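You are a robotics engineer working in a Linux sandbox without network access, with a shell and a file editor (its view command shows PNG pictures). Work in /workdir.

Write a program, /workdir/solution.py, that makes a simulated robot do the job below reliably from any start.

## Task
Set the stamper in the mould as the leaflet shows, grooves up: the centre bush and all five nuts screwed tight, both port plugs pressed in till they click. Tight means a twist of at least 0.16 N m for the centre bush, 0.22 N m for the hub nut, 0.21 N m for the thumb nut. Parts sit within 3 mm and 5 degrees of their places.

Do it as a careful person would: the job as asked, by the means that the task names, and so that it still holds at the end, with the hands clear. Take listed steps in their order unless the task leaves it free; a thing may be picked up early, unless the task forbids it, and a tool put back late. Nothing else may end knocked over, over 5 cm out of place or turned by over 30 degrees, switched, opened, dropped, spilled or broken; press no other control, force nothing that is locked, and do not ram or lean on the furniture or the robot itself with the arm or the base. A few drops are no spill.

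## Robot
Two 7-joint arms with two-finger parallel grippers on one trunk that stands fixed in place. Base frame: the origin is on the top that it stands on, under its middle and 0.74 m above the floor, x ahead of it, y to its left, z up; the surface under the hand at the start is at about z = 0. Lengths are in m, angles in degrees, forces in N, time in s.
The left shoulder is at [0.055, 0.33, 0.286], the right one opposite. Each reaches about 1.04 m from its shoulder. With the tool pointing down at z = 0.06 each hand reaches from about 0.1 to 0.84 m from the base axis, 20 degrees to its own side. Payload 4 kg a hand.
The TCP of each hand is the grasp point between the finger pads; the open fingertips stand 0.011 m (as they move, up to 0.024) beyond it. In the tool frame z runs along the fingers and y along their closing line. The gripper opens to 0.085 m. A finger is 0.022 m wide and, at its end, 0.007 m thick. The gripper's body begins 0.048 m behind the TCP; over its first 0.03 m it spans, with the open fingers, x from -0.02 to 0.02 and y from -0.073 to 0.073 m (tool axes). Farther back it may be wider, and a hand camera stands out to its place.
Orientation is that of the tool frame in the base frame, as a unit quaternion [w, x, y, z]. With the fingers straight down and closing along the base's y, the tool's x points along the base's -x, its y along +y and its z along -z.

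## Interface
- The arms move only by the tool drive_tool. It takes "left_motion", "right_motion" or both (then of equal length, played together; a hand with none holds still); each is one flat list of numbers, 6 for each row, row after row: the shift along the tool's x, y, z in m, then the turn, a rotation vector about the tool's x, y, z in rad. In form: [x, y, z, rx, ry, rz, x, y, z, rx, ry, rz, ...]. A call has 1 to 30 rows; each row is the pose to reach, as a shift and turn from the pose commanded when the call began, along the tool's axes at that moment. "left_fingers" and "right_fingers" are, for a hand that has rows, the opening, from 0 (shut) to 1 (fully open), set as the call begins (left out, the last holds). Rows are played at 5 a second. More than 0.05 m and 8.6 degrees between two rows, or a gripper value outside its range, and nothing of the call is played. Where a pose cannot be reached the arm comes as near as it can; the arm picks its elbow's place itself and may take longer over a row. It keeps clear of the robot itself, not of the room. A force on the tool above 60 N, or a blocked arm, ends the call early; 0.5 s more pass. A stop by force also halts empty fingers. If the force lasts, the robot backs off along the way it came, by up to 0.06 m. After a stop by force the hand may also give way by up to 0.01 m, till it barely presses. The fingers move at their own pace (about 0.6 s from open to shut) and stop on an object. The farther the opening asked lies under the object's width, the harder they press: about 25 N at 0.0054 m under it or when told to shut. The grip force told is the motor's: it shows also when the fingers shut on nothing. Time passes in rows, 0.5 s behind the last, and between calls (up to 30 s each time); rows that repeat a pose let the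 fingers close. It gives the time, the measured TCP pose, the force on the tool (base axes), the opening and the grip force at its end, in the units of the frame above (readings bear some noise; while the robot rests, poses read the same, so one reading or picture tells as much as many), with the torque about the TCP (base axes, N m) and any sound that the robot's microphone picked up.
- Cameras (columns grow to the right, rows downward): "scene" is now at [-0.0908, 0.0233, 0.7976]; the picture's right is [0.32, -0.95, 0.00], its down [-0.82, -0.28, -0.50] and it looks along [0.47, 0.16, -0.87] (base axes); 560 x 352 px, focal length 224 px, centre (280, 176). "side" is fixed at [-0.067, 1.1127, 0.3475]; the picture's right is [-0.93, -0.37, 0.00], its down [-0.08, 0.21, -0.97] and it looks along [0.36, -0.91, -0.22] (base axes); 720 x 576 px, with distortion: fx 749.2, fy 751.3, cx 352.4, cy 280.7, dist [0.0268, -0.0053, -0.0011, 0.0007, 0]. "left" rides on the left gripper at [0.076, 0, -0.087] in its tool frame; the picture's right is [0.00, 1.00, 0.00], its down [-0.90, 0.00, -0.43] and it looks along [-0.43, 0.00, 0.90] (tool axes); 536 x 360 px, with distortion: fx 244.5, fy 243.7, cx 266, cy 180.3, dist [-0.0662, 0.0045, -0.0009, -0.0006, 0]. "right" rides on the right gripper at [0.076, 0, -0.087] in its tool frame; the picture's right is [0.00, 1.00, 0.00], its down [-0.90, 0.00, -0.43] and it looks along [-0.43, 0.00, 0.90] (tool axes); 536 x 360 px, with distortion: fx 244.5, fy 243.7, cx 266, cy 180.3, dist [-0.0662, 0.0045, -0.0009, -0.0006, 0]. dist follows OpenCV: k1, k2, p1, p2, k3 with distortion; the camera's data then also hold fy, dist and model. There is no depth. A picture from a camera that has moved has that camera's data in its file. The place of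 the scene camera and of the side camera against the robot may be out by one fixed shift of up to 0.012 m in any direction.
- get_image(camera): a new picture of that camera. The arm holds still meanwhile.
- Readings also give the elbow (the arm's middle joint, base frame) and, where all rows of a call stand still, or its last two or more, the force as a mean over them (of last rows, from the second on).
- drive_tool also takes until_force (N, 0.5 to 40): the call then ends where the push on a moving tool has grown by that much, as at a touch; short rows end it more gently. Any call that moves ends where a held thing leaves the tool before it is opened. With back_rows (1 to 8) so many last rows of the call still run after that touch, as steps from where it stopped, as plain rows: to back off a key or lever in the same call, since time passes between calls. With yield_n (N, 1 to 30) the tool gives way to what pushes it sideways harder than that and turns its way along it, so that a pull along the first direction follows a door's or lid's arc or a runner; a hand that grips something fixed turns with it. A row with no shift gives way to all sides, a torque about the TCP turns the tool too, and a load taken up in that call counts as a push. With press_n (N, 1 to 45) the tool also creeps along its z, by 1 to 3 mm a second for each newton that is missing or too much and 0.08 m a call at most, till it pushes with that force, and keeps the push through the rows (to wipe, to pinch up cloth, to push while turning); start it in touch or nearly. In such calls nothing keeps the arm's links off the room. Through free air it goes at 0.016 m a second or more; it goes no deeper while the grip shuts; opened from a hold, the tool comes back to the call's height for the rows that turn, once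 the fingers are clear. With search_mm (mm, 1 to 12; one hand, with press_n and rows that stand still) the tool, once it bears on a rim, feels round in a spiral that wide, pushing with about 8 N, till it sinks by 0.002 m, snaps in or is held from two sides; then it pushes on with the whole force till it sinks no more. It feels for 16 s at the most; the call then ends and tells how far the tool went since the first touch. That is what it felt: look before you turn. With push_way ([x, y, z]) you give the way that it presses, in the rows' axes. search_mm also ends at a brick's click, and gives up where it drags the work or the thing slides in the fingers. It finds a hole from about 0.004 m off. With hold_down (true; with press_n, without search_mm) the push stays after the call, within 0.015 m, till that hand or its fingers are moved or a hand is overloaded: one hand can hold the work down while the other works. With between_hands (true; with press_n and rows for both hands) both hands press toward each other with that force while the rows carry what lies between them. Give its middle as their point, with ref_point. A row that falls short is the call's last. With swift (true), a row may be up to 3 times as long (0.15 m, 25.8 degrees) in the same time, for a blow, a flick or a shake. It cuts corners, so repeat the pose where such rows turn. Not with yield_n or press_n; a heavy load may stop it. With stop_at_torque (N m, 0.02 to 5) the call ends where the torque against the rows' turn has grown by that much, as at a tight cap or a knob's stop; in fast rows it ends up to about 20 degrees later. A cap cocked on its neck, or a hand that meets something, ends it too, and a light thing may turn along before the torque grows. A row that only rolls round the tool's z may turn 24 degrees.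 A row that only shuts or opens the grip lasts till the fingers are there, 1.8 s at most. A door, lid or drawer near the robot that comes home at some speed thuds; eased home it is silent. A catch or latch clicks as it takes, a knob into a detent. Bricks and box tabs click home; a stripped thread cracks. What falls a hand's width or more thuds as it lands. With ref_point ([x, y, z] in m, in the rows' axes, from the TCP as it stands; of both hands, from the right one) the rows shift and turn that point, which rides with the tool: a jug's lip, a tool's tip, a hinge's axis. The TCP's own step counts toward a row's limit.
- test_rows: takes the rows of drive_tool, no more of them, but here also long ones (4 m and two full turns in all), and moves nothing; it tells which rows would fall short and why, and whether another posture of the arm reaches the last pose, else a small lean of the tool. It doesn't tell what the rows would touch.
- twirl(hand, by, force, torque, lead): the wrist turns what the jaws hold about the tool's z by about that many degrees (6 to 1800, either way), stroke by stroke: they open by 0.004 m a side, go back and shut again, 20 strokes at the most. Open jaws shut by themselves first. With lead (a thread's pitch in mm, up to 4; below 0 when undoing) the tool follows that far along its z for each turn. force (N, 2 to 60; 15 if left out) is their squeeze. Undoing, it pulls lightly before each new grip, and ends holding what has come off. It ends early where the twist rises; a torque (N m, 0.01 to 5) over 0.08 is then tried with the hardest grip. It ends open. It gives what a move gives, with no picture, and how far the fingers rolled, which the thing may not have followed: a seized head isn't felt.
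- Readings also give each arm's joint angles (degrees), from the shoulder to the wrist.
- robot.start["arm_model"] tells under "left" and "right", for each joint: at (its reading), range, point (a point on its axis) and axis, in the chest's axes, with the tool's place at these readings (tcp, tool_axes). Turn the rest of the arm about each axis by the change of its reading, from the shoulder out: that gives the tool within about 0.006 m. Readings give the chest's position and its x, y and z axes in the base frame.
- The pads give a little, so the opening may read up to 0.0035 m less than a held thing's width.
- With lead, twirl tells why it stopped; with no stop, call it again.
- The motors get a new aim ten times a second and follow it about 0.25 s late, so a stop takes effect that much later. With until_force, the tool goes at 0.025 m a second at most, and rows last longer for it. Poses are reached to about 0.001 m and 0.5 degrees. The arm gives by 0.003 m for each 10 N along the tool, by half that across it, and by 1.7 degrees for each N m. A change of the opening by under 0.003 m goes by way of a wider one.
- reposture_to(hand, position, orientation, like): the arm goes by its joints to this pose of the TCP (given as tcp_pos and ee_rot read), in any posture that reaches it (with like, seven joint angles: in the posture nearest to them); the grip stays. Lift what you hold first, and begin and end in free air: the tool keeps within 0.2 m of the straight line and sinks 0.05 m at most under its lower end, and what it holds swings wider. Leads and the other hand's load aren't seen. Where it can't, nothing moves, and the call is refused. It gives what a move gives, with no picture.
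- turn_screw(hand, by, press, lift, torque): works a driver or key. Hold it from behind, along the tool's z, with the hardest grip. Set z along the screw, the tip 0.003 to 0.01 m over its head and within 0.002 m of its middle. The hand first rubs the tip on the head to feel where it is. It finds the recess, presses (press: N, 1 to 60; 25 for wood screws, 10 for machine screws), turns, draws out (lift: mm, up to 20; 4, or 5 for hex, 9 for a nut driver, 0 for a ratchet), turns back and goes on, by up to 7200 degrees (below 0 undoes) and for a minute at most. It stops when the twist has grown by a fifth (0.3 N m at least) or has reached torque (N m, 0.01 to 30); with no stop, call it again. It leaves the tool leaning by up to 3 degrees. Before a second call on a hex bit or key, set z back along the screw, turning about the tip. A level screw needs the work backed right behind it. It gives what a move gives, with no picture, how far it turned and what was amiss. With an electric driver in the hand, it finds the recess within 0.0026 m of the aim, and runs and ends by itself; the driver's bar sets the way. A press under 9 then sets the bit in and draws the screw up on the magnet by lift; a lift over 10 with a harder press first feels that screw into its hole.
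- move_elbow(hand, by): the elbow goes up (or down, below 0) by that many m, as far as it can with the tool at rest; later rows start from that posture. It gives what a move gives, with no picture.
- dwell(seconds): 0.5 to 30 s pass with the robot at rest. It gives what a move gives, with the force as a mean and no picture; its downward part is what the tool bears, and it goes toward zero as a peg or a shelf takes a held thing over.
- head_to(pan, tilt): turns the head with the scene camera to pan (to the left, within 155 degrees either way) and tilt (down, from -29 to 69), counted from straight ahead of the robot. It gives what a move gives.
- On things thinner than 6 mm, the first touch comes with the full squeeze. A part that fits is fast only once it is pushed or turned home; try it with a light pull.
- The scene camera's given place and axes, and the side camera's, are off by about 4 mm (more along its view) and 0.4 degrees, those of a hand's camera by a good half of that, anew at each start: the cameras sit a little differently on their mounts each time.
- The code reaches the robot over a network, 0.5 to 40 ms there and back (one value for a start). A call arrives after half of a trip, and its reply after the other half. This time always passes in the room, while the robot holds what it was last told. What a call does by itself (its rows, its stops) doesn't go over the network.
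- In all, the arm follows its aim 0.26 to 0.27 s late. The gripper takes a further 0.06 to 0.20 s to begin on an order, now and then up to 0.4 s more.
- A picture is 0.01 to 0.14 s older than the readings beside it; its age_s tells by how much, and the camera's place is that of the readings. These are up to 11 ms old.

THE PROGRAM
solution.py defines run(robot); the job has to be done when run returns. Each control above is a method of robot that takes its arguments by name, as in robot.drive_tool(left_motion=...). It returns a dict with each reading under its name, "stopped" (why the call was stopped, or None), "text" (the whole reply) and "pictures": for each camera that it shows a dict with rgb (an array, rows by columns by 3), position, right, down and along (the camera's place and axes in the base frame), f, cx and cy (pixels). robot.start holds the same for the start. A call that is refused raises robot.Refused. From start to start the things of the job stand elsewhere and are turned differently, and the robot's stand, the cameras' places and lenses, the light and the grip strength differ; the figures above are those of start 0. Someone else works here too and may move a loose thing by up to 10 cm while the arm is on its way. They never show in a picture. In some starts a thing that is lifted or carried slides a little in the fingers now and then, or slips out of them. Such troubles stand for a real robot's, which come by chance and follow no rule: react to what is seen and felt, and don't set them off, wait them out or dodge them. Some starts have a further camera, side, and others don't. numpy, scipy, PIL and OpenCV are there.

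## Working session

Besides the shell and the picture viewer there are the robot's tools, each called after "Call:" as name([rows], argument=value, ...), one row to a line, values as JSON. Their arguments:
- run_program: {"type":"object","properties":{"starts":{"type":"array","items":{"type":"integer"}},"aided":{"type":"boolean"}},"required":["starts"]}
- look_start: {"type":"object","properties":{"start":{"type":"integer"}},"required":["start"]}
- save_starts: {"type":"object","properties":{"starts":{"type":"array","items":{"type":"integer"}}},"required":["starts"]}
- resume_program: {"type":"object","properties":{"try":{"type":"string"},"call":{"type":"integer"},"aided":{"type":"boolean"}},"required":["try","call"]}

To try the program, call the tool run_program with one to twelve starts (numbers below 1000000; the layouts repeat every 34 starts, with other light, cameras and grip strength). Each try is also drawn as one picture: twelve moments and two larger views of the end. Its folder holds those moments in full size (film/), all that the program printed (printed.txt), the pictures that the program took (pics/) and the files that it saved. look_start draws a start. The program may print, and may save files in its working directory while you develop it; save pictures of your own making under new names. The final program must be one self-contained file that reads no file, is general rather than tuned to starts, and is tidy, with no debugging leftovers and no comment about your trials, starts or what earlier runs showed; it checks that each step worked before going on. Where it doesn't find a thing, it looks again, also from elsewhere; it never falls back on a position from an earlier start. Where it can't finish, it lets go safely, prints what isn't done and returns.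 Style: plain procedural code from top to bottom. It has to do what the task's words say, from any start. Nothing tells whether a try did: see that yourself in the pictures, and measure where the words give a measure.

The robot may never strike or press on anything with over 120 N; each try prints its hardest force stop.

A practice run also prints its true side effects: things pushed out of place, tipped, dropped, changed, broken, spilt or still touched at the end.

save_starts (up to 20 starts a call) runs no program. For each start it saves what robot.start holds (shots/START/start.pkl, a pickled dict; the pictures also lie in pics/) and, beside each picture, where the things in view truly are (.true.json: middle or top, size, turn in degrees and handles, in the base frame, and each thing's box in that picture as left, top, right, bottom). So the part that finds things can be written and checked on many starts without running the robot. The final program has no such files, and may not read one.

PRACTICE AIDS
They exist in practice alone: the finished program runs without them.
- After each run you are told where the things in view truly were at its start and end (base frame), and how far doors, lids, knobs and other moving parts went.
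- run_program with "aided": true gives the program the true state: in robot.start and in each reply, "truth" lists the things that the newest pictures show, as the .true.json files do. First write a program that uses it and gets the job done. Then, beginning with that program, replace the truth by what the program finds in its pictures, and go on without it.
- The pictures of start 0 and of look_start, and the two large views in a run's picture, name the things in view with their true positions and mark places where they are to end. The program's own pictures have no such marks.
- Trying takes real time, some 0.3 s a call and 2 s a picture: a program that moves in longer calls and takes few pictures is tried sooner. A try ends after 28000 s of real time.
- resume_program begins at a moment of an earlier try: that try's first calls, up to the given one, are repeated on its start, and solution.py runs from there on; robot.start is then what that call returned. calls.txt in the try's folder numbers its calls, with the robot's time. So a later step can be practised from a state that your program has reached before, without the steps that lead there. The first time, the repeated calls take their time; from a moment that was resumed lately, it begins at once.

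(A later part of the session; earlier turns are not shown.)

```bash
cd /workdir; cat src/1_models.py src/2_motion.py
```

```text
"""Sets a stamper in its mould, step by step as the leaflet shows.

Lengths are in m and angles in degrees. A pose is a 4 x 4 matrix in the base frame; a thing's own
frame has its origin in the middle of its foot and z up.
"""
import cv2
import numpy as np
from scipy.spatial.transform import Rotation

MM = 0.001
HANDS = ('left', 'right')
SIDE = {'left': 1, 'right': -1}
OTHER = {'left': 'right', 'right': 'left'}

# The robot
UPPER_ARM, FOREARM, WRIST_TO_TCP = 0.421, 0.314, 0.3095
FULL_GAP, PAD_HALF_WIDTH, PAD_LENGTH = 0.085, 0.011, 0.0375
CAMERA_MOUNT = np.array([[0, -0.90266, -0.43035, 0.0756],
                         [1, 0, 0, 0],
                         [0, -0.43035, 0.90266, -0.0869],
                         [0, 0, 0, 1]])

# The mould and the two trays, in their own frames (mm)
PLATE_TOP, PLATEN_TOP, STUD_TOP, TRAY_TOP = 28, 58, 82, 26
STUDS = [(82, 82), (-82, -82), (82, -82), (-82, 82)]
PILLAR_HOLES = [(85, 135), (85, -135)]
PORTS = {'red': (-45, 135), 'blue': (-45, -135)}
TRAY_SLOTS = {
    'sleeve tray': [('sleeve', x, 25, TRAY_TOP) for x in (-100, -50, 0, 50)]
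                   + [('pin', -20, -25, 4), ('pillar', 100, -25, 8), ('pillar', 40, -25, 8)],
    'nut tray': [('thumb nut', x, 25, TRAY_TOP) for x in (100, 50, 0, -50)]}

# The parts (mm). profile: (radius, height) from foot to top; bore: radius of the hole along the
# axis; width: between the pads; zone: the heights between which the pads may lie. levels: the
# foot's height in the mould where it meets the rim of its seat, where it is let go, and at home.
# thread: its lead, and the twist (N m) that counts as tight.
PLUG = dict(profile=[(4.3, 0), (4.3, 14), (11, 14), (11, 34)], bore=0, width=22, zone=(17, 34),
            levels=(28, 18, 14))
PARTS = {
    'bush': dict(profile=[(14.8, 0), (14.8, 30), (10.8, 30), (10.8, 54)], bore=4, colour='brass',
                 width=21.5, zone=(33, 54), levels=(58, 33, 28), thread=(1.5, 0.16)),
    'stamper': dict(profile=[(100, 0), (100, 1), (18, 1), (18, 13)], bore=12, colour='steel',
                    width=36, zone=(3.5, 13), levels=(82, 58, 58)),
    'hub nut': dict(profile=[(20, 0), (20, 14)], bore=12, colour='black',
                    width=40, zone=(3, 14), levels=(82, 76, 71), thread=(1.5, 0.22)),
    'pin': dict(profile=[(2, 0), (3.5, 3), (3.5, 73), (2, 76)], bore=0, colour='steel',
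                width=7, zone=(50, 73), levels=(85, 41, 28)),
    'sleeve': dict(profile=[(9, 0), (9, 31)], bore=5, colour='black',
                   width=18, zone=(12, 31), levels=(82, 28, 28)),
    'ring': dict(profile=[(106, 0), (106, 12)], bore=88, colour='orange',
                 width=18, zone=(3, 12), levels=(82, 59, 59)),
    'thumb nut': dict(profile=[(8.5, 0), (8.5, 5), (14, 5), (14, 16)], bore=4.5, colour='brass',
                      width=27.5, zone=(3, 16), levels=(83, 79, 71), thread=(1.25, 0.21)),
    'pillar': dict(profile=[(6.5, 0), (6.5, 18), (11, 18), (11, 87), (8, 90)], bore=0, colour='steel',
                   width=22, zone=(45, 86), levels=(28, 10, 10)),
    'red plug': dict(PLUG, colour='red'),
    'blue plug': dict(PLUG, colour='blue')}

# The leaflet's steps in their order: a part and its place in the mould
STEPS = ([(kind, (0, 0)) for kind in ('bush', 'stamper', 'hub nut', 'pin')]
         + [('sleeve', stud) for stud in STUDS] + [('ring', (0, 0))]
         + [('thumb nut', stud) for stud in STUDS] + [('pillar', hole) for hole in PILLAR_HOLES]
         + [(f'{colour} plug', port) for colour, port in PORTS.items()])

# What the program knows as it goes: the robot, its last readings, both hands and the things found.
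state = {}


# ---------------------------------------------------------------------------------------------
# Poses and shapes
# ---------------------------------------------------------------------------------------------

def shift(x=0.0, y=0.0, z=0.0):
    """A pure shift; arrays give a stack of poses."""
    x, y, z = np.broadcast_arrays(x, y, z)
    pose = np.tile(np.eye(4), x.shape + (1, 1))
    pose[..., 0, 3], pose[..., 1, 3], pose[..., 2, 3] = x, y, z
    return pose


def turn(axis, angle):
    """A pure turn about 'x', 'y' or 'z'; an array gives a stack of poses."""
    i, j = {'x': (1, 2), 'y': (2, 0), 'z': (0, 1)}[axis]
    pose = np.tile(np.eye(4), np.shape(angle) + (1, 1))
    pose[..., i, i] = pose[..., j, j] = cos(angle)
    pose[..., j, i], pose[..., i, j] = sin(angle), -sin(angle)
    return pose


def sin(angle):
    return np.sin(np.radians(angle))


def cos(angle):
    return np.cos(np.radians(angle))


def angle_of(y, x):
    return np.degrees(np.arctan2(y, x))


def wrap(angle):
    return (angle + 180) % 360 - 180


def length(vectors):
    return np.linalg.norm(vectors, axis=-1)


def unit(vectors):
    return vectors / (length(vectors)[..., None] + 1e-12)


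def dot(a, b):
    return (a * b).sum(-1)


def inverse(pose):
    return np.linalg.inv(pose)


def rotated(pose, vectors):
    return vectors @ np.swapaxes(pose[..., :3, :3], -1, -2)


def placed(pose, points):
    """Points given in a frame (or in each of a stack of frames), in the frame around it."""
    return rotated(pose, np.atleast_2d(points)) + pose[..., None, :3, 3]


def nudge(step):
    """The pose for a shift (m) and a rotation vector (rad), six numbers in all."""
    pose = shift(*step.T[:3])
    pose[..., :3, :3] = Rotation.from_rotvec(step[..., 3:]).as_matrix()
    return pose


def tilt_of(pose):
    return np.degrees(np.arccos(np.clip(pose[..., 2, 2], -1, 1)))


def yaw_of(pose):
    return angle_of(pose[..., 1, 0], pose[..., 0, 0])


def angle_between(a, b):
    trace = (a[..., :3, :3] * b[..., :3, :3]).sum((-1, -2))
    return np.degrees(np.arccos(np.clip((trace - 1) / 2, -1, 1)))


def attitude(azimuth, lean=0.0, roll=0.0):
    """A tool that points down, its camera toward azimuth; lean swings the camera upward."""
    return turn('z', azimuth) @ turn('x', roll) @ turn('y', -np.asarray(lean)) @ turn('x', 180)


def grid(*axes):
    return [values.ravel() for values in np.meshgrid(*axes, indexing='ij')]


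def circle(x, y, z, radius, count=16):
    """Points of a level circle given in mm, each with its tangent: count x 6, in m."""
    a = np.arange(count) * 360 / count
    points = np.c_[x + radius * cos(a), y + radius * sin(a), np.full(count, z)] * MM
    return np.c_[points, -sin(a), cos(a), np.zeros(count)]


def line(start, end, count):
    """Points of a straight line given in mm, each with its tangent."""
    start, way = np.array(start, float), np.subtract(end, start)
    points = start + way * (np.arange(count)[:, None] + 0.5) / count
    return np.c_[points * MM, np.tile(unit(way), (count, 1))]


def rectangle(half_x, half_y, z, pitch):
    corners = [(half_x, half_y, z), (-half_x, half_y, z), (-half_x, -half_y, z), (half_x, -half_y, z)]
    return np.vstack([line(corners[i - 1], corners[i], int(2 * (half_x if i % 2 else half_y) / pitch))
                      for i in range(4)])


def drum(x, y, radius, low, high):
    count = 12 if radius < 30 else 32
    return np.vstack([circle(x, y, z, radius, count)[:, :3] for z in (low, high)])


def block(xs, ys, zs):
    return np.column_stack(grid(xs, ys, zs)) * MM


def height_of(kind):
    return PARTS[kind]['profile'][-1][1] * MM


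def radius_of(kind):
    return max(radius for radius, _ in PARTS[kind]['profile']) * MM


def middle_of(thing):
    return placed(thing['pose'], [0, 0, height_of(thing['kind']) / 2])[0]


def pieces(kind):
    """A thing's body as convex pieces, each given by its corner points."""
    if kind == 'mould':
        return ([block((-120, 120), (-160, 160), (0, PLATE_TOP)), drum(0, 0, 86, 0, PLATEN_TOP)]
                + [drum(x, y, 4, 0, STUD_TOP) for x, y in STUDS])
    if kind in TRAY_SLOTS:
        return [block((-130, 130), (-52, 52), (0, TRAY_TOP))]
    if kind == 'stamper stand':
        return [drum(0, 0, 60, 0, 44), drum(0, 0, 10, 0, 54)]
    if kind == 'ring stand':
        return [block((-106, 106), (-75, 75), (0, 25))]
    if kind == 'ring':
        band = np.stack([circle(0, 0, z, r, 32)[:, :3] for r in (88, 106) for z in (0, 12)], 1)
        return ([np.vstack([band[i - 1], band[i]]) for i in range(32)]
                + [drum(x, y, 13.5, 0, 12) for x, y in STUDS])
    profile = PARTS[kind]['profile']
    return [np.vstack([drum(0, 0, r0, z0, z0), drum(0, 0, r1, z1, z1)])
            for (r0, z0), (r1, z1) in zip(profile, profile[1:]) if z1 > z0]


def fingertip(gap):
    """How far the fingertips stand beyond the TCP at this opening."""
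    return np.sqrt(0.0575 ** 2 - (gap / 2 - 0.0057) ** 2) - 0.0331


def hand_pieces(gap):
    """The hand as convex pieces in the tool frame, each given by points over its skin."""
    tip, pad = fingertip(gap) / MM, gap / 2 / MM
    # Each piece runs between two sections (z, half of x, least y, most y) and has that many layers.
    finger = [((tip, 11, pad, pad + 7.5), (tip - 38, 11, pad, pad + 7.5), 6),
              ((tip - 6, 7, pad + 7, pad + 9), (tip - 38, 8, pad + 7, pad + 19), 5),
              ((tip - 37, 14, pad, pad + 20), (tip - 52, 19, pad, pad + 32), 3),
              ((tip - 52, 19, pad, pad + 32), (-85, 20, 8, 70), 4)]
    body = [((-50, 20, 0, 30), (-85, 30, 0, 40), 2),
            ((-85, 42, 0, 42), (-350, 44, 0, 44), 12)]
    result = []
    for first, last, layers in finger + body:
        points = np.vstack([block(np.linspace(-x, x, 4), (y0, y1), z)
                            for z, x, y0, y1 in np.linspace(first, last, layers)])
        result += [points, points * [1, -1, 1]]
    return result + [block((45, 70, 98), (-25, 0, 25), (-78, -100, -125))]


# ---------------------------------------------------------------------------------------------
# What the arms can reach, and what is in their way
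# ---------------------------------------------------------------------------------------------

MAP_CELL, MAP_CORNER, MAP_SHAPE = 0.002, np.array([-0.2, -1.1]), (1100, 600)


def relief(margins, without=None, keep_out=True):
    """Height maps of the bench with all things known, one for each margin around them.

    For moving they also hold the zones to keep out of; for seeing, the robot's own feet.
    """
    bodies = [placed(thing['pose'], piece) for thing in state['things']
              if thing is not without and thing['pose'] is not None for piece in pieces(thing['kind'])]
    if keep_out and state['mould']['pose'] is not None:
        # Behind the mould the leaflet leans back toward a wall; beside the mat stand other benches.
        around = [block((170 + 12 * i, 600), (-360, 280), (0, 30 * i + 30)) for i in range(10)]
        around += [block((290, 900), (-1500, 1500), (0, 2000))]
        around += [block((-400, 600), (side * 680, side * 1500), (0, 190)) for side in (1, -1)]
        bodies += [placed(state['mould']['pose'], piece) for piece in around]
    if not keep_out:
        bodies += [drum(*state[hand]['shoulder'][:2] / MM, 48, 0, 300) for hand in HANDS] + [drum(0, 0, 55, 0, 110)]
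    heights = np.zeros(MAP_SHAPE, np.float32)
    for body in sorted(bodies, key=lambda points: points[:, 2].max()):
        corners = np.round((body[:, :2] - MAP_CORNER) / MAP_CELL).astype(np.int32)
        cv2.fillConvexPoly(heights, cv2.convexHull(corners), float(body[:, 2].max()))
    sizes = [2 * round(margin / MAP_CELL) + 1 for margin in margins]
    return [cv2.dilate(heights, cv2.getStructuringElement(cv2.MORPH_ELLIPSE, (n, n))) for n in sizes]


def height_at(heights, points):
    cells = np.round((points[..., :2] - MAP_CORNER) / MAP_CELL).astype(int)
    return heights[cells[..., 1].clip(0, MAP_SHAPE[0] - 1), cells[..., 0].clip(0, MAP_SHAPE[1] - 1)]


def headroom(heights, poses, points):
    """For each pose, how far the lowest of the points that ride with it stays over the relief."""
    points = placed(poses, points)
    return (points[..., 2] - height_at(heights, points)).min(-1)


def to_polar(hand, poses):
    """Poses as the wrist's distance and bearing from the shoulder, height, twist, lean and roll."""
    wrist = poses[..., :3, 3] - WRIST_TO_TCP * poses[..., :3, 2] - state[hand]['shoulder']
    bearing = angle_of(wrist[..., 1], wrist[..., 0])
    azimuth = angle_of(poses[..., 0, 1], -poses[..., 1, 1])
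    return np.stack([length(wrist[..., :2]), bearing, poses[..., 2, 3], wrap(azimuth - bearing),
                     angle_of(poses[..., 2, 0], -poses[..., 2, 2]),
                     -np.degrees(np.arcsin(poses[..., 2, 1]))], -1)


def from_polar(hand, polar):
    distance, bearing, z, twist, lean, roll = np.moveaxis(np.asarray(polar, float), -1, 0)
    poses = attitude(bearing + twist, lean, roll)
    wrist = state[hand]['shoulder'][:2] + np.stack([distance * cos(bearing), distance * sin(bearing)], -1)
    poses[..., :2, 3] = wrist + WRIST_TO_TCP * poses[..., :2, 2]
    poses[..., 2, 3] = z
    return poses


def posture(hand, poses):
    """With the elbow up: how many degrees the joints keep from their ends, and the elbow's place."""
    along, across = poses[:, :3, 2], poses[:, :3, 0]
    wrist = poses[:, :3, 3] - WRIST_TO_TCP * along - state[hand]['shoulder']
    out, up = unit(wrist * [1, 1, 0]), np.array([0, 0, 1.0])
    fold = (length(wrist) ** 2 - UPPER_ARM ** 2 - FOREARM ** 2) / (2 * UPPER_ARM * FOREARM)
    j4 = np.degrees(np.arccos(fold.clip(-1, 1)))
    j2 = (angle_of(length(wrist[:, :2]), wrist[:, 2])
          - angle_of(FOREARM * sin(j4), UPPER_ARM + FOREARM * cos(j4)))
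    forearm = sin(j2 + j4)[:, None] * out + cos(j2 + j4)[:, None] * up
    sideways = np.cross(up, out)
    j5 = angle_of(dot(along, sideways), dot(along, np.cross(sideways, forearm)))
    j6 = np.degrees(np.arccos(dot(along, forearm).clip(-1, 1)))
    j7 = angle_of(dot(across, np.cross(along, forearm)), dot(across, forearm))
    twist = to_polar(hand, poses)[:, 3]
    slack = np.min([143 - j4, j4 - 18, 100 - abs(j5), 113 - j6, j6 - 12, 160 - abs(j7), 170 - abs(twist)], 0)
    return slack, state[hand]['shoulder'] + UPPER_ARM * (sin(j2)[:, None] * out + cos(j2)[:, None] * up)


def distance_to_rod(points, start, end):
    way = np.subtract(end, start)
    share = (dot(points - start, way) / dot(way, way)).clip(0, 1)
    return length(points - start - share[..., None] * way)


def body_clearance(hand, poses, points, elbows):
    """For each pose, how far the points that ride with the tool keep from the robot itself."""
    points = placed(poses, points)
    rods = [(state[h]['shoulder'] * [1, 1, 0], state[h]['shoulder'], 0.05) for h in HANDS]
    rods += [(state[hand]['shoulder'], elbows[:, None], 0.05),
             ((0, 0, 0), (0, 0, 0.05), 0.055), ((0, 0, 0.09), (0.07, 0, 0.09), 0.03),
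             ((0, 0, 0.1), (-0.1, 0, 0.8), 0.03)]
    return np.min([distance_to_rod(points, a, b).min(-1) - radius for a, b, radius in rods], 0)


def strain(hand, poses, gaps, maps):
    """How awkward each pose of the tool is: infinite where it cannot or must not be taken."""
    slack, elbows = posture(hand, poses)
    cost = np.where(slack > 0, np.maximum(0, 1 - slack / 15), np.inf) + ((180 - tilt_of(poses)) / 45) ** 4
    cost += (to_polar(hand, poses)[:, 3] / 140) ** 4
    able = np.flatnonzero(slack > 0)
    if len(able):
        points = np.vstack([piece for gap in gaps for piece in hand_pieces(gap)])
        clearance = body_clearance(hand, poses[able], points[::3], elbows[able])
        cost[able] += np.where(clearance > 0.012, 4 * np.maximum(0, 1 - clearance / 0.06), np.inf)
        for heights, price in zip(maps, (np.inf, 3, 1)):
            cost[able] += np.where(headroom(heights, poses[able], points) > 0.0005, 0, price)
    return cost


def effort(hand, poses, start=None):
    """A small cost for the way from the start (or from where the hand is) to each pose."""
    change = abs(to_polar(hand, poses) - to_polar(hand, state[hand]['pose'] if start is None else start))
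    return change[..., 1] / 100 + change[..., 3] / 200


def row_marks(path):
    """How many full rows it takes to each pose of a path."""
    rows = np.maximum(length(np.diff(path[:, :3, 3], axis=0)) / 0.044, angle_between(path[:-1], path[1:]) / 8)
    return np.r_[0, np.cumsum(rows + 1e-6)]


def in_rows(path):
    """Rows along a path of poses, easing in and out."""
    marks = row_marks(path)
    shares = np.r_[0.5, np.ones(max(0, int(np.ceil(marks[-1] - 1.15)))), 0.5, 0.15]
    at = np.interp(np.cumsum(shares) / shares.sum() * marks[-1], marks, np.arange(len(path)))
    before = np.minimum(at.astype(int), len(path) - 2)
    return np.array([between(path[i], path[i + 1], t - i) for i, t in zip(before, at)])


def between(start, end, share):
    spin = Rotation.from_matrix(start[:3, :3].T @ end[:3, :3]).as_rotvec()
    pose = start @ nudge(np.r_[0, 0, 0, share * spin])
    pose[:3, 3] += share * (end[:3, 3] - start[:3, 3])
    return pose


def routes(hand, start, goal, gap, load=None):
    """Rows of the ways from start to goal that swing about the shoulder and pass over everything, shortest first."""
    points = np.vstack(hand_pieces(gap))[::2]
    if load is not None:
        body = np.vstack(pieces(load['kind']))
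        body[:, 2] -= 0.2 * length(body[:, :2])  # a wide part may tip in the fingers
        points = np.vstack([points, placed(load['in hand'], body)])
    heights, = relief([0.014], without=load)
    first, last = to_polar(hand, start), to_polar(hand, goal)
    share = np.linspace(0, 1, 61)[:, None]
    bulge = np.minimum(1, 4 * np.minimum(share, 1 - share))[:, 0]
    found = []
    for distance in (None, 0.3, 0.42, 0.55):
        polar = first + (last - first) * share
        if distance:
            polar[:, 3:] = (first + (last - first) * (2 * share - 0.5).clip(0, 1))[:, 3:]
            polar[:, 0] += bulge * (distance - polar[:, 0])
        path = from_polar(hand, polar)
        needed, marks = path[:, 2, 3] + 0.015 - headroom(heights, path, points), row_marks(path)
        needed = np.where(abs(marks - marks[:, None]) < 0.8, needed, 0).max(1).clip(path[:, 2, 3])
        path[:, 2, 3] = np.minimum(np.maximum.accumulate(needed), np.maximum.accumulate(needed[::-1])[::-1])
        path = np.concatenate([[start], path, [goal]])
        slack, elbows = posture(hand, path)
        clearance = body_clearance(hand, path, points, elbows)
        if slack.min() >= min(-3, slack[0] - 1) and clearance.min() >= min(0.03, *clearance[[0, -1]] - 0.004):
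            found.append(in_rows(path))
    return sorted(found, key=len)


# ---------------------------------------------------------------------------------------------
# Moving
# ---------------------------------------------------------------------------------------------

def reading(hand, name):
    return np.array(state['readings'][f'{hand}_{name}'], float)


def position_of(hand):
    return reading(hand, 'tcp_pos') - state[hand]['bias']


def as_rows(hand, poses):
    """The rows that take a hand through the poses, from the pose commanded now."""
    steps = inverse(state[hand]['pose']) @ np.asarray(poses)
    return np.c_[steps[:, :3, 3], Rotation.from_matrix(steps[:, :3, :3]).as_rotvec()]


def motion(hand, rows):
    return {f'{hand}_motion': rows.round(6).ravel().tolist()}


def camera_pose(picture):
    pose = shift(*picture['position'])
    pose[:3, :3] = np.column_stack([picture['right'], picture['down'], picture['along']])
    return pose


def tool_pose(picture):
    """The tool's pose, from the place of its camera."""
    pose = camera_pose(picture) @ inverse(CAMERA_MOUNT)
    pose[:3, :3] = Rotation.from_matrix(pose[:3, :3]).as_matrix()
    return pose


def take_over_pose(hand, doubt):
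    """Takes the measured pose as the commanded one, which it is to within the doubt."""
    state[hand]['pose'] = tool_pose(state['robot'].get_image(camera=hand)['pictures'][hand])
    state[hand]['variance'] = doubt ** 2


def drive(hand, poses, gap=None, **options):
    """Plays the poses as rows. Gives why the call ended early, or None."""
    arm, poses = state[hand], np.asarray(poses)
    if gap is not None:
        arm['gap'] = gap
        options[f'{hand}_fingers'] = float(gap / FULL_GAP)
    for part in np.array_split(poses, -(-len(poses) // 30)):
        track = np.concatenate([[arm['pose']], part])
        reply = state['readings'] = state['robot'].drive_tool(**motion(hand, as_rows(hand, part)), **options)
        state['clicks'] += any(word in str(reply.get('heard')) for word in ('snap', 'click'))
        stop = reply['stopped'] or ('out of reach' if 'out of reach' in reply['text'] else None)
        arm['pose'] = part[-1].copy()
        if stop and "row's line" in stop:
            arm['pose'][2, 3] = position_of(hand)[2] - 0.0003 * reading(hand, 'wrist_force')[2]
        elif stop or 'press_n' in options:
            take_over_pose(hand, 0.0003 if stop else 0.002)
            arm['pose'][2, 3] -= 0 if stop else 0.00035 * reading(hand, 'wrist_force')[2]
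        else:
            # The tool rests scattered about the commanded pose, the more so the faster it came.
            steps = length(np.diff(track[:, :3, 3], axis=0))
            arm['variance'] += (0.0015 * steps.sum()) ** 2
            if steps.sum() > 0.003 and length(reading(hand, 'wrist_force')) < 5:
                scatter = 0.0005 if steps[-3:].max() < 0.0035 else 0.0013
                gain = arm['variance'] / (arm['variance'] + scatter ** 2)
                arm['pose'][:3, 3] += gain * (position_of(hand) - arm['pose'][:3, 3])
                arm['variance'] *= 1 - gain
        if stop:
            return stop
    return None


def glide(hand, goal, step=0.02, **options):
    """Goes straight to the goal in even rows."""
    start = state[hand]['pose']
    count = int(max(length(goal[:3, 3] - start[:3, 3]) / step, angle_between(start, goal) / 6)) + 1
    return drive(hand, [between(start, goal, (i + 1) / count) for i in range(count)], **options)


def above(pose, by):
    return shift(z=by) @ pose


def rise(hand, by, **options):
    return glide(hand, above(state[hand]['pose'], by), 0.012, **options)


def lower(hand, goal, step=0.012, **options):
    """Comes down on the goal from right above it, the last few millimetres slowly."""
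    above = max(0, state[hand]['pose'][2, 3] - goal[2, 3])
    heights = np.r_[np.arange(0, min(above, 0.006), min(step, 0.002)), np.arange(0.006, above, step), above]
    return drive(hand, shift(z=heights[::-1]) @ goal, **options)


def set_fingers(hand, gap):
    """Opens or shuts the fingers, and gives the opening that they come to."""
    drive(hand, [state[hand]['pose']], gap)
    return float(reading(hand, 'finger_gap'))


def holds(hand):
    part = state[hand]['load']
    return part is not None and abs(reading(hand, 'finger_gap') - PARTS[part['kind']]['width'] * MM) < 0.004


def playable(hand, *legs):
    """Whether the robot says that it can take the hand along these legs from where it is."""
    rows = as_rows(hand, [pose for leg in legs for pose in leg[::-max(3, -(-len(leg) // 12))][::-1]])
    # The test takes turns at face value: they have to run on past half a turn, and end before a full one.
    for i in range(1, len(rows)):
        onward = rows[i, 3:] - 2 * np.pi * unit(rows[i, 3:])
        if length(onward - rows[i - 1, 3:]) < length(rows[i, 3:] - rows[i - 1, 3:]):
            rows[i, 3:] = onward
    rows = rows[np.maximum.accumulate(length(rows[:, 3:])) < 5.2]
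    try:
        reply = state['robot'].test_rows(**motion(hand, rows))
    except state['robot'].Refused:
        return False
    return f'{hand} hand would fall short' not in reply


def keep_elbow_up(hand):
    """Lifts an elbow that has sunk to one side while the hand turned."""
    _, elbows = posture(hand, state[hand]['pose'][None])
    if length(elbows[0] - reading(hand, 'elbow')) > 0.2:
        state['readings'] = state['robot'].move_elbow(hand=hand, by=float(elbows[0, 2] - reading(hand, 'elbow')[2]))


def travel(hand, goal, gap=None, then=()):
    """Takes the hand through the air to the goal, if it can go on from there along the legs in `then`."""
    arm = state[hand]
    for rows in routes(hand, arm['pose'], goal, max(gap or 0, reading(hand, 'finger_gap')), arm['load']):
        if not state[OTHER[hand]]['parked']:
            park(OTHER[hand])
        keep_elbow_up(hand)
        if playable(hand, rows, *then):
            arm['parked'] = False
            return drive(hand, rows, gap) is None
        if then and playable(hand, rows):
            break
    return False


def unwind(hand):
    """Rolls the wrist back toward the middle of its range."""
    roll = reading(hand, 'joint angles')[6]
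    if abs(roll) > 80:
        drive(hand, state[hand]['pose'] @ turn('z', np.sign(roll) * np.arange(20, abs(roll) - 40, 20)))


def park(hand):
    """Swings an arm out to its own side, clear of the bench and of the other arm."""
    arm = state[hand]
    goal = from_polar(hand, [0.42, 100 * SIDE[hand], 0.25, 0, 0, 0])
    for _ in range(4):
        keep_elbow_up(hand)
        for rows in routes(hand, arm['pose'], goal, reading(hand, 'finger_gap'), arm['load']):
            if playable(hand, rows):
                arm['parked'] = drive(hand, rows) is None
                break
        if arm['parked']:
            return
        rise(hand, 0.04)
        unwind(hand)
        polar = to_polar(hand, arm['pose'])
        glide(hand, from_polar(hand, polar + [np.clip(0.42 - polar[0], -0.04, 0.04), 0, 0, 0, 0, 0]), until_force=10)
    raise RuntimeError(f'the {hand} arm cannot be moved out of the way')


def go_to_best(hands, poses, cost, gaps, maps, over):
    """Takes one of the hands so far over the handiest of the poses. Gives that hand and pose, or None twice.

    An empty hand opens to the first of the gaps on its way.
    """
    costs = cost + np.array([strain(hand, poses, gaps, maps) + effort(hand, poses) + 2 * state[hand]['parked']
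                             for hand in hands])
    for _ in range(12):
        which, best = np.unravel_index(np.argmin(costs), costs.shape)
        hand, pose = hands[which], poses[best]
        if np.isinf(costs[which, best]) or state[hand]['load'] and not holds(hand):
            break
        if travel(hand, above(pose, over), None if state[hand]['load'] else gaps[0], then=[[pose]]):
            return hand, pose
        costs[which] += 3 * (angle_between(poses, pose) < 35)
        costs[which, best] = np.inf
    return None, None
```

```bash
cd /workdir; cat src/3_vision.py src/4_finding.py
```

```text
# ---------------------------------------------------------------------------------------------
# Pictures
# ---------------------------------------------------------------------------------------------

def ramp(values, zero, one):
    return np.clip((values - zero) / (one - zero), 0, 1)


def colour_maps(smooth):
    """How much each pixel looks like each material. The green mat gives the colour balance."""
    level = np.log(smooth + 6)
    red, green, blue = np.moveaxis(level, 2, 0)
    on_mat = (green - red > 0.08) & (green > blue) & (smooth[..., 1] > 50)
    mat = np.median(level[on_mat], 0) if on_mat.mean() > 0.02 else np.log([94, 113, 96])
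    red, green, blue = np.moveaxis(level - mat, 2, 0)
    warm, cool, light = red - green - 0.21, blue - green - 0.1, np.max([red, green, blue], 0)
    hue, chroma = angle_of(cool, warm), np.hypot(warm, cool)
    maps = {'mat': ramp(warm, -0.07, -0.13) * ramp(cool, 0.12, 0.04) * ramp(light, -1.3, -0.9),
            'red': ramp(chroma, 0.3, 0.5) * ramp(abs(hue), 30, 20),
            'blue': ramp(chroma, 0.3, 0.45) * ramp(abs(hue - 128), 42, 30),
            'orange': ramp(chroma, 0.3, 0.45) * ramp(abs(hue + 40), 21, 14),
            'brass': ramp(chroma, 0.25, 0.4) * ramp(abs(hue + 72), 22, 14)}
    grey = (1 - maps['mat']) * ramp(chroma, 0.45, 0.3)
    maps.update(black=grey * ramp(light, 0.2, -0.4), pale=grey * ramp(light, 0.05, 0.35),
                steel=grey * ramp(light, -0.8, -0.4))
    return maps


def edge_map(smooth):
    """At each pixel a complex number: how clear an edge is there (0 to 1), at twice its normal's angle."""
    level = np.sqrt(smooth + 6)
    slopes = cv2.Scharr(level, -1, 1, 0, scale=1 / 32) + 1j * cv2.Scharr(level, -1, 0, 1, scale=1 / 32)
    strength = (abs(slopes) ** 2).sum(-1)
    floor = 3 * np.median(strength) + 0.5 * cv2.GaussianBlur(strength, (0, 0), 3) + 0.005
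    return (slopes ** 2).sum(-1) / (strength + floor)


def make_view(picture, pose):
    """A picture with its camera's pose and the maps that things are matched against."""
    smooth = cv2.GaussianBlur(picture['rgb'].astype(np.float32), (0, 0), 0.7)
    view = dict(picture=picture, pose=pose, smooth=smooth, maps=colour_maps(smooth), edges=edge_map(smooth))
    view['free'] = np.pad(np.ones(np.subtract(smooth.shape[:2], 6), np.uint8), 3)
    return view


def hand_view(hand, picture, gap):
    view = make_view(picture, camera_pose(picture) @ state[hand]['camera error'])
    view['tool'] = tool_pose(picture)
    for piece in hand_pieces(gap)[:8] + [block((-20, 20), (-30, 30), (-50, -70))]:
        corners = project(view, placed(view['tool'], piece[piece[:, 2] > -0.076]))
        cv2.fillConvexPoly(view['free'], cv2.convexHull(corners.round().astype(np.int32)), 0)
    view['free'] = cv2.erode(view['free'], np.ones((5, 5), np.uint8))
    return view


def snap(hand):
    picture = state['robot'].get_image(camera=hand)['pictures'][hand]
    return hand_view(hand, picture, reading(hand, 'finger_gap'))


def project(view, points):
    """Pixels of points in the base frame."""
    picture = view['picture']
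    seen = (points - view['pose'][:3, 3]) @ view['pose'][:3, :3]
    depth = np.maximum(seen[..., 2], 0.5 * length(seen[..., :2]) + 1e-6)
    x, y = seen[..., 0] / depth, seen[..., 1] / depth
    k1, k2, p1, p2 = picture.get('dist', np.zeros(4))[:4]
    square = x * x + y * y
    gain = 1 + square * (k1 + square * k2)
    x, y = (x * gain + 2 * p1 * x * y + p2 * (square + 2 * x * x),
            y * gain + 2 * p2 * x * y + p1 * (square + 2 * y * y))
    return np.stack([picture['f'] * x + picture['cx'], picture.get('fy', picture['f']) * y + picture['cy']], -1)


def sample(image, pixels):
    pixels = (pixels + 0.5).astype(int)
    return image[pixels[..., 1].clip(0, image.shape[0] - 1), pixels[..., 0].clip(0, image.shape[1] - 1)]


# ---------------------------------------------------------------------------------------------
# How the things look: their edges, and places on and beside them whose colour is known
# ---------------------------------------------------------------------------------------------

def covered(kind, eye, points, grow, behind_too=False):
    """Whether a round part, grown by so many mm, lies between the eye and each point."""
    hit = np.zeros(len(points), bool)
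    way = points - eye + 1e-9
    profile = PARTS[kind]['profile']
    for (r0, z0), (r1, z1) in zip(profile, profile[1:]):
        if z1 - z0 > max(0, -2 * grow):
            ends = (np.array([[z0 - grow], [z1 + grow]]) * MM - eye[2]) / way[:, 2]
            near, far = ends.min(0).clip(0), ends.max(0).clip(None, np.inf if behind_too else 1)
            share = (-(way[:, :2] @ eye[:2]) / dot(way[:, :2], way[:, :2])).clip(near, far)
            hit |= (near < far) & (length(eye[:2] + share[:, None] * way[:, :2]) < (min(r0, r1) + grow) * MM)
    return hit


def outline(kind, eye):
    """The edges of a thing that show from the eye, as points with tangents, in its own frame."""
    if kind == 'mould':
        edges = [rectangle(120, 160, PLATE_TOP, 12)]
        edges += [circle(x, y, PLATE_TOP, r, n) for x, y in PORTS.values() for r, n in ((16, 24), (4.7, 10))]
        edges += [circle(x, y, PLATE_TOP, 7.5) for x, y in PILLAR_HOLES]
        if not any(thing['kind'] == 'stamper' and thing.get('done') for thing in state['things']):
            edges += [circle(0, 0, PLATEN_TOP, 86, 48), circle(0, 0, PLATEN_TOP, 15.6)]
        return np.vstack(edges)
    if kind in TRAY_SLOTS:
        return rectangle(130, 52, TRAY_TOP, 6)
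    if kind == 'ring':
        outer = circle(0, 0, 12, 106, 96)
        lugs = np.vstack([circle(x, y, 12, 13.5, 24) for x, y in STUDS])
        return np.vstack([outer[abs(abs(outer[:, 0]) - abs(outer[:, 1])) > 0.02], circle(0, 0, 12, 88, 72),
                          lugs[length(lugs[:, :2]) > 0.109]] + [circle(x, y, 12, 5.2, 12) for x, y in STUDS])
    profile, bore = PARTS[kind]['profile'], PARTS[kind]['bore']
    edges = [circle(0, 0, z, r, int(np.clip(2 * r, 8, 72))) for r, z in profile]
    if bore:
        edges += [circle(0, 0, z, bore, 16) for z in (0, profile[-1][1])]
    for (r0, z0), (r1, z1) in zip(profile, profile[1:]):
        if z1 - z0 >= 5 and length(eye[:2]) > r0 * MM:
            spread = np.degrees(np.arccos(r0 * MM / length(eye[:2])))
            for a in angle_of(eye[1], eye[0]) + np.array([spread, -spread]):
                edges.append(line((r0 * cos(a), r0 * sin(a), z0), (r1 * cos(a), r1 * sin(a), z1),
                                  int((z1 - z0) / 4)))
    edges = np.vstack(edges)
    return edges[~covered(kind, eye, edges[:, :3], -0.05)]


def probes(kind, eye):
    """Groups of points in a thing's frame: (points, material, weight). The weights add up to 1 at best."""
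    if kind == 'mould':
        return ([(circle(x, y, PLATE_TOP, 10, 8), colour, 0.25) for colour, (x, y) in PORTS.items()]
                + [(rectangle(110, 150, PLATE_TOP, 30), 'mat', -0.5), (rectangle(135, 175, 14, 30), 'mat', 0.5)])
    if kind in TRAY_SLOTS:
        part, *_ = TRAY_SLOTS[kind][0]
        row = np.vstack([circle(x, y, z + 14, 5, 4) for _, x, y, z in TRAY_SLOTS[kind][:4]])
        return [(rectangle(124, 46, TRAY_TOP, 18), 'pale', 0.5), (rectangle(138, 60, TRAY_TOP, 18), 'pale', -0.5),
                (rectangle(138, 60, 14, 30), 'mat', 0.2), (row, PARTS[part]['colour'], 0.3)]
    if kind == 'ring':
        return [(circle(0, 0, 10, 97, 32), 'orange', 0.6),
                (np.vstack([circle(x * 1.04, y * 1.04, 10, 6, 4) for x, y in STUDS]), 'orange', 0.4)]
    if kind == 'stamper':
        return [(circle(0, 0, 1, 93, 32), 'mat', -1), (circle(0, 0, 1, 107, 32), 'mat', 0.6),
                (circle(0, 0, 1, 65, 16), 'steel', 0.4)]
    profile, colour = PARTS[kind]['profile'], PARTS[kind]['colour']
    inside = np.vstack([circle(0, 0, z, 0.75 * r0, 6) for (r0, z0), (_, z1) in zip(profile, profile[1:])
                        for z in np.arange(z0 + 2, z1 - 1, max(4, (z1 - z0) / 6))])
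    middle = np.array([0, 0, height_of(kind) / 2])
    across = unit(np.cross(eye - middle, [1e-3, 0, 1]))
    upward = unit(np.cross(across, eye - middle))
    a, b = grid(*[np.arange(-0.06, 0.06, 0.004)] * 2)
    points = middle + a[:, None] * across + b[:, None] * upward
    beside = points[covered(kind, eye, points, 5, True) & ~covered(kind, eye, points, 1.5, True)]
    return [(inside, colour, 1), (beside, colour, -1)]


# ---------------------------------------------------------------------------------------------
# Matching things to pictures
# ---------------------------------------------------------------------------------------------

def model_of(thing):
    """A thing as it is matched: its kind, and the relief of all else, which may hide some of it."""
    return thing['kind'], relief([0], without=thing, keep_out=False)[0]


def eye_in(view, pose):
    return placed(inverse(pose), view['pose'][:3, 3])[0]


def unhidden(view, heights, pose, points):
    """Those of a thing's points that the relief does not hide from the view."""
    starts = placed(pose, points[:, :3])
    rays = starts[:, None] + unit(view['pose'][:3, 3] - starts)[:, None] * np.arange(0.003, 0.12, 0.004)[:, None]
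    return points[(rays[..., 2] + 0.001 > height_at(heights, rays)).all(1)]


def edges_shown(view, model, pose):
    return unhidden(view, model[1], pose, outline(model[0], eye_in(view, pose)))


def edge_pixels(view, pose, edges):
    """Where the edges lie in the base frame and in the picture, and their normals in the picture."""
    points = placed(pose, edges[:, :3])
    pixels = project(view, points)
    tangents = unit(project(view, points + 1e-4 * rotated(pose, edges[:, 3:])) - pixels)
    return points, pixels, tangents[..., ::-1] * [1, -1]


def colour_score(views, model, poses, typical):
    """For each of a stack of poses near the typical one, how well the colours fit the thing there."""
    score = 0
    for same in zip(*[probes(model[0], eye_in(view, typical)) for view in views]):
        total = count = 0
        for view, (points, colour, weight) in zip(views, same):
            shown = unhidden(view, model[1], typical, points) if weight == 1 else points
            pixels = project(view, placed(poses, shown[:, :3]))
            free = sample(view['free'], pixels)
            total += weight * (sample(view['maps'][colour], pixels) * free).sum(-1) / max(len(shown), 6)
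            count += free.sum(-1) / max(len(shown), 6)
        score += total / np.maximum(count, 0.6)
    return score


def edge_score(views, model, poses, typical):
    """For each of a stack of poses near the typical one, how well the edges fit the thing there."""
    total = count = 0
    for view in views:
        _, pixels, normals = edge_pixels(view, poses, edges_shown(view, model, typical))
        free = sample(view['free'], pixels)
        total += ((sample(view['edges'], pixels) * (normals @ [1, -1j]) ** 2).real * free).sum(-1)
        count += free.sum(-1)
    return total / (count + 6)


def likeness(views, model, poses, typical):
    return 0.7 * edge_score(views, model, poses, typical) + 0.3 * colour_score(views, model, poses, typical)


def measure_edges(view, model, pose, reach):
    """Seeks each edge of the thing across itself, so many pixels either way.

    Gives the points found, how their pixels move with them, how far off they are, and how many
    points were in view.
    """
    points, pixels, normals = edge_pixels(view, pose, edges_shown(view, model, pose))
    if not len(points):
        return points, points, np.zeros(0), 0
    steps = np.arange(-reach - 0.5, reach + 0.51, 0.25)
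    spots = (pixels[:, None] + normals[:, None] * steps[:, None]).astype(np.float32)
    colours = cv2.remap(view['smooth'], spots[..., 0], spots[..., 1], cv2.INTER_CUBIC)
    slope, steps = length(colours[:, 4:] - colours[:, :-4]), steps[2:-2]
    before, here, after = slope[:, :-2], slope[:, 1:-1], slope[:, 2:]
    peaks = here * ((here >= before) & (here > after)) * sample(view['free'], spots[:, 3:-3])
    best = np.arange(len(points)), np.argmax(peaks * np.exp(-(steps[1:-1] / reach) ** 2), 1)
    bend = np.minimum(before[best] - 2 * here[best] + after[best], -1e-6)
    offsets = steps[1:-1][best[1]] + 0.125 * (before[best] - after[best]) / bend
    in_view = sample(view['free'], pixels) > 0
    found = in_view & (peaks[best] > 4)
    moves = np.stack([dot(project(view, points + step) - pixels, normals) for step in 1e-5 * np.eye(3)], 1) / 1e-5
    return points[found], moves[found], offsets[found], in_view.sum()


def sensitivity(frame, points, moves):
    """How the edges move in the picture as the points shift along and turn about a frame's axes."""
    return np.c_[moves @ frame[:3, :3], np.cross(points - frame[:3, 3], moves) @ frame[:3, :3]]


def robust_step(matrix, offsets, spread, so_far, scale):
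    """The step that best explains the offsets, heedless of strays, given how far it is likely to go."""
    matrix, weights = matrix * spread, 1 / (1 + (offsets / (3 * scale)) ** 2)
    for _ in range(6):
        step = np.linalg.solve((matrix.T * weights) @ matrix + np.eye(len(spread)),
                               (matrix.T * weights) @ offsets - so_far / (spread + 1e-12))
        weights = 1 / (1 + ((offsets - matrix @ step) / scale) ** 2) ** 2
    return step * spread


def match(views, model, pose, spread, frame=None):
    """Lays a thing on what the pictures show near a pose: by trial first, then edge on edge.

    spread tells how far it may be out, along (mm) and about (degrees) the axes of the frame.
    Gives the pose and how good the match is, from 0 to 1.
    """
    if frame is None:
        frame = shift(*placed(pose, [0, 0, height_of(model[0]) / 2 if model[0] in PARTS else 0])[0])
    spread, start = np.r_[np.multiply(spread[:3], MM), np.radians(spread[3:])], inverse(frame) @ pose
    best = np.zeros((1, 6))
    for width, steps in zip((1, 0.5, 0.25, 0.12), np.random.default_rng(0).standard_normal((4, 400, 6))):
        steps = np.vstack([best, np.resize(best, steps.shape) + width * steps])
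        poses = frame @ nudge(steps * spread) @ start
        scores = likeness(views, model, poses, poses[0]) - 0.006 * dot(steps, steps * (spread > 0))
        best = steps[np.argsort(-scores)[:10]]
    total = best[0] * spread
    for reach in (3, 2, 1.5, 1.5):
        pose = frame @ nudge(total) @ start
        points, moves, offsets, in_view = zip(*[measure_edges(view, model, pose, reach) for view in views])
        matrix, offsets = sensitivity(frame, np.vstack(points), np.vstack(moves)), np.concatenate(offsets)
        step = robust_step(matrix, offsets, spread, total, reach / 2)
        total += step
    pose = frame @ nudge(total) @ start
    fit = (abs(offsets - matrix @ step) < 0.7).sum() / (sum(in_view) + 6)
    state['dbg'] = (fit, edge_score(views, model, pose, pose), colour_score(views, model, pose, pose), sum(in_view))
    return pose, 0.3 * fit + likeness(views, model, pose, pose)


def calibrate(views, model, mould):
    """Finds how a hand's camera sits on its mount, and the mould, from views of it from all round."""
    spread = np.array([20, 20, 0, 0, 0, 50, 5, 5, 5, 8, 8, 8]) * MM
    cameras, start, total = [view['pose'] for view in views], mould, np.zeros(12)
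    for reach in (10, 8, 6, 4, 3, 2, 1.5, 1.5):
        found = [measure_edges(view, model, mould, reach) for view in views]
        matrix = np.vstack([np.c_[sensitivity(mould, points, moves), -sensitivity(view['pose'], points, moves)]
                            for view, (points, moves, _, _) in zip(views, found)])
        offsets = np.concatenate([offsets for _, _, offsets, _ in found])
        step = robust_step(matrix, offsets, spread, total, reach / 2)
        total += step
        mould = start @ nudge(total[:6])
        for view, camera in zip(views, cameras):
            view['pose'] = camera @ nudge(total[6:])
    fit = (abs(offsets - matrix @ step) < 0.7).sum() / max(sum(count for *_, count in found), 200)
    return nudge(total[6:]), mould, fit


def showing(views, points):
    """The views that have some of the points in their picture."""
    return [view for view in views if sample(view['free'], project(view, points)).any()]


def tiles_of(spots, size):
    """The spots in groups of neighbours."""
    _, tiles = np.unique(np.round(spots / [size, size, 0.005]), axis=0, return_inverse=True)
    return [spots[tiles.ravel() == tile] for tile in np.unique(tiles)]


def best_first(found):
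    return sorted(found, key=lambda entry: -entry[1])


def sweep_large(views, thing, spots, yaws, spread):
    """The likeliest poses of a large flat thing at the spots, each with its match, best first."""
    model, found = model_of(thing), []
    for tile in tiles_of(spots, 0.12):
        if showing(views, tile):
            poses = np.concatenate(shift(*tile.T) @ turn('z', yaws)[:, None])
            scores = colour_score(showing(views, tile), model, poses, poses[0])
            found += [(poses[i], scores[i]) for i in np.argsort(-scores)[:2]]
    return best_first(match(showing(views, placed(pose, circle(0, 0, 0, 80)[:, :3])) or views, model, pose, spread)
                      for pose, _ in best_first(found)[:5])


def resting_poses(kind):
    """The ways that a small part can rest with its middle over the origin: upright, upside down, lying."""
    height = height_of(kind)
    lying = shift(z=radius_of(kind)) @ turn('z', np.arange(0, 360, 10 if height > 0.06 else 20)) @ turn('y', 90)
    return np.concatenate([[np.eye(4), shift(z=height) @ turn('y', 180)], lying @ shift(z=-height / 2)])


def sweep_small(views, part, spots):
    """The likeliest poses of a small part on whatever lies at the spots, each with its match, best first."""
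    model = kind, heights = model_of(part)
    spots = np.c_[spots[:, :2], height_at(heights, spots)]
    hue, count = np.zeros((2, len(spots)))
    for view in views:
        pixels = project(view, spots + [0, 0, min(radius_of(kind), height_of(kind) / 2)])
        free = sample(view['free'], pixels)
        hue += free * sample(cv2.dilate(view['maps'][PARTS[kind]['colour']], np.ones((9, 9))), pixels)
        count += free
    likely = (hue > 0.4 * count) & (count >= min(2, len(views)))
    for other in state['things']:
        if other['kind'] == kind and other is not part and other['pose'] is not None:
            likely &= length(spots[:, :2] - middle_of(other)[:2]) > 1.7 * radius_of(kind)
    found = []
    for tile in tiles_of(spots[likely], 0.04):
        near = sorted(showing(views, tile), key=lambda view: length(view['pose'][:3, 3] - tile[0]))[:4] or views
        stacks = shift(*tile.T) @ resting_poses(kind)[:, None]
        scores = np.array([likeness(near, model, poses, poses[len(poses) // 2]) for poses in stacks])
        found += [(stacks[i, scores[i].argmax()], scores[i].max(), near) for i in np.argsort(-scores.max(1))[:3]]
    return best_first(match(near, model, pose, (3, 3, 4, 6, 6, 6)) for pose, _, near in best_first(found)[:10])


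# ---------------------------------------------------------------------------------------------
# Looking for things
# ---------------------------------------------------------------------------------------------

def look_at(point, distance, slant, hands=HANDS, unlike=()):
    """A view of the point from about that distance and slant, from another side than those in `unlike`."""
    azimuth, lean, stretch = grid(np.arange(0, 360, 15), np.arange(-25, 26, 10), (1, 1.25))
    sight = np.array([-sin(min(23, slant)), 0, cos(min(23, slant))])
    back = CAMERA_MOUNT[:3, 3] + distance * stretch[:, None] * sight
    poses = shift(*point) @ attitude(azimuth, lean) @ shift(*-back.T)
    sights = rotated(poses, sight)
    cost = abs(np.degrees(np.arccos(-sights[:, 2].clip(-1, 1))) - slant) / 8 + 8 * (stretch - 1)
    for view in unlike:
        cost += 8 * ramp(sights @ unit(point - view['pose'][:3, 3]), cos(1.7 * slant), 1)
    sight_lines = point - sights[:, None] * np.arange(0.03, distance, 0.01)[:, None]
    cost += 4 * (sight_lines[..., 2] < height_at(relief([0], keep_out=False)[0], sight_lines)).any(1)
    hand, _ = go_to_best(hands, above(poses, -0.01), cost, [FULL_GAP], relief([0.02]), 0.01)
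    return [snap(hand)] if hand else []


def spots_near(centre, radius, step, z=0.0):
    """A grid of points on the mat round a centre."""
    spots = np.column_stack(grid(*[np.arange(-radius, radius + step / 2, step)] * 2, z)) + centre * [1, 1, 0]
    x, y, _ = placed(inverse(state['mould']['pose']), spots).T
    return spots[(length(spots[:, :2] - centre[:2]) <= radius) & (abs(y) < 0.62) & (x > -0.4) & (x < 0.26)]


def scan(spots, distance, views):
    """Adds views till each of the spots, taken in their order, has shown in two."""
    heights, = relief([0], keep_out=False)
    spots = np.c_[spots[:, :2], height_at(heights, spots) + 0.015, np.arange(len(spots))]
    count, counted = 2 * (spots[:, 2] > 0.11), 0
    while True:
        for view in views[counted:]:
            shown = unhidden(view, heights, np.eye(4), spots)
            count[shown[:, 3].astype(int)] += sample(cv2.erode(view['free'], np.ones((25, 25))), project(view, shown[:, :3]))
        counted, wanted = len(views), spots[count < 2, :3]
        if not len(wanted):
            return
        point = wanted[length(wanted - wanted[0]) < 0.6 * distance].mean(0)
        got = look_at(point, distance, 14, unlike=showing(views, point[None]))
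        views += got
        count[length(spots[:, :3] - wanted[0]) < (0.03 if got else 0.1)] += 1


def sight_mould():
    """The mould's rough pose from the head's camera, or None."""
    spots = np.column_stack(grid(np.arange(0.2, 0.6, 0.012), np.arange(-0.55, 0.55, 0.012), 0))
    for pan in (None, 0, 25, -25):
        if pan is not None:
            state['readings'] = state['robot'].head_to(pan=pan, tilt=60)
        picture = state['robot'].get_image(camera='scene')['pictures']['scene']
        view = make_view(picture, camera_pose(picture))
        for pose, score in sweep_large([view], state['mould'], spots, np.arange(-24, 25, 6), (8, 8, 0, 0, 0, 3)):
            if score > 0.55:
                return pose
    return None


def calibrate_hand(hand):
    """Views the mould from several sides, which fixes its pose and that of the hand's camera."""
    mould, views = state['mould'], []
    for x, y in ((0, 0.055), (0, -0.055), (-0.03, 0), (0.04, 0), (0, 0.03 * SIDE[hand])):
        views += look_at(placed(mould['pose'], [x, y, 0.04])[0], 0.23, 27, [hand], views)
        if len(views) >= 3:
            model = model_of(mould)
            x, y, yaw = grid(*[np.arange(-0.036, 0.037, 0.003)] * 2, np.arange(-4, 5, 2))
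            poses = shift(x, y) @ mould['pose'] @ turn('z', yaw)
            rough = poses[np.argmax(colour_score(views, model, poses, mould['pose']))]
            righted = [dict(view) for view in views]
            error, pose, fit = calibrate(righted, model, rough)
            if fit > 0.7:
                state[hand]['camera error'] = error
                return pose, righted
    return None, []


def find_mould():
    """Finds the mould, and sets both hands' cameras right by it. Gives the views taken."""
    mould = state['mould']
    mould['pose'] = sight_mould()
    if mould['pose'] is None:
        raise RuntimeError('the mould is not to be seen')
    (left, left_views), (right, right_views) = [calibrate_hand(hand) for hand in HANDS]
    if left is None or right is None:
        raise RuntimeError('the hands\' cameras do not make out the mould')
    mould['pose'] = between(left, right, 0.5)
    return left_views + right_views


def add_thing(kind, pose=None, **more):
    state['things'].append(dict(kind=kind, pose=pose, **more))
    return state['things'][-1]


def find_trays(views):
    """Finds the trays, or finds them anew. What stands in a tray's slots is where the tray is."""
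    spots = spots_near(state['mould']['pose'][:3, 3], 0.7, 0.012)
    for tray in [thing for thing in state['things'] if thing['kind'] in TRAY_SLOTS]:
        near = spots if tray['pose'] is None else spots_near(tray['pose'][:3, 3], 0.12, 0.012)
        for pose, score in sweep_large(views, tray, near, np.arange(0, 360, 8), (5, 5, 0, 0, 0, 3))[:1]:
            corners = placed(pose, pieces(tray['kind'])[0])
            if score > 0.7 and all(showing(views, corner[None]) for corner in corners):
                tray['pose'] = pose
        for part in state['things']:
            if part.get('tray') is tray and tray['pose'] is not None:
                part['pose'] = tray['pose'] @ part['slot']


def least_match(kind):
    """How good a match must be to be believed. Polished steel mirrors what is round it."""
    return {'pin': 0.3, 'pillar': 0.45}.get(kind, 0.6)


def sweep_part(views, part, centre, radius):
    if radius_of(part['kind']) < 0.05:
        return sweep_small(views, part, spots_near(centre, radius, 0.003))
    spots = spots_near(centre, radius, 0.012, np.arange(0.005, 0.09, 0.02))
    yaws = np.arange(0, 90 if part['kind'] == 'ring' else 1, 8)
    return sweep_large(views, part, spots, yaws, (8, 8, 8, 6, 6, 4))


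def survey(views):
    """Looks the whole mat over, and notes where everything is."""
    centre = state['mould']['pose'][:3, 3]
    spots = placed(state['mould']['pose'], block(np.arange(-260, 161, 60), np.arange(-560, 561, 70), 0))
    scan(spots[np.argsort(spots[:, 1])], 0.32, views)
    for kind, slots in TRAY_SLOTS.items():
        tray = add_thing(kind)
        for part, x, y, z in slots:
            add_thing(part, tray=tray, slot=shift(x * MM, y * MM, z * MM), sure=True)
    find_trays(views)
    for kind in ('ring', 'stamper', 'bush', 'hub nut', 'red plug', 'blue plug'):
        part = add_thing(kind, sure=False)
        for pose, score in sweep_part(views, part, centre, 0.7)[:1]:
            if score > least_match(kind):
                part.update(pose=pose, sure=score > 0.8 and tilt_of(pose) < 3 and 'plug' not in kind)
                if kind in ('ring', 'stamper'):
                    add_thing(f'{kind} stand', shift(*pose[:2, 3]) @ turn('z', (yaw_of(pose) + 45) % 90 - 45))


def examine(part, guess):
    """Looks from close by and from three sides at what may be the part. Notes its pose if it is."""
    kind, views = part['kind'], []
    point = middle_of(dict(kind=kind, pose=guess))
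    for _ in range(3):
        views += look_at(point, 0.16 + radius_of(kind), 27, unlike=views)
    if len(views) < 2:
        return False
    found = [match(views, model_of(part), guess, (3, 3, 5, 6, 6, 6))] + sweep_part(views, part, point, 0.04)
    pose, score = best_first(found)[0]
    twins = [middle_of(other) for other in state['things']
             if other['kind'] == kind and other is not part and other['pose'] is not None]
    if score < least_match(kind) or any(length(twin - middle_of(dict(kind=kind, pose=pose))) < 0.015 for twin in twins):
        return False
    if kind in ('hub nut', 'pin', 'sleeve') and tilt_of(pose) > 90:
        pose = pose @ shift(z=height_of(kind)) @ turn('y', 180)
    part.update(pose=pose, sure=True)
    return True


def seek(part):
    """Makes sure where a part is: where it was thought to be, else near there, else anywhere on the mat."""
    if part['pose'] is not None:
        part['last seen'] = part['pose'][:3, 3]
        if examine(part, part['pose']):
            return True
    centre, views, tried = part.get('last seen', state['mould']['pose'][:3, 3]), [], []
    for radius in (0.13, 0.28, 1.3):
        part['pose'] = None
        spots = spots_near(centre, radius, 0.05)
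        scan(spots[np.argsort(length(spots - centre))], 0.24 if radius < 0.2 else 0.3, views)
        find_trays(views)
        guesses = [pose for pose, score in sweep_part(views, part, centre, radius) if score > 0.7 * least_match(part['kind'])]
        guesses, part['pose'] = guesses[:6] + ([] if part['pose'] is None else [part['pose']]), None
        for guess in guesses:
            point = middle_of(dict(part, pose=guess))
            if all(length(point - other) > 0.03 for other in tried):
                tried.append(point)
                if examine(part, guess):
                    return True
    return False
```

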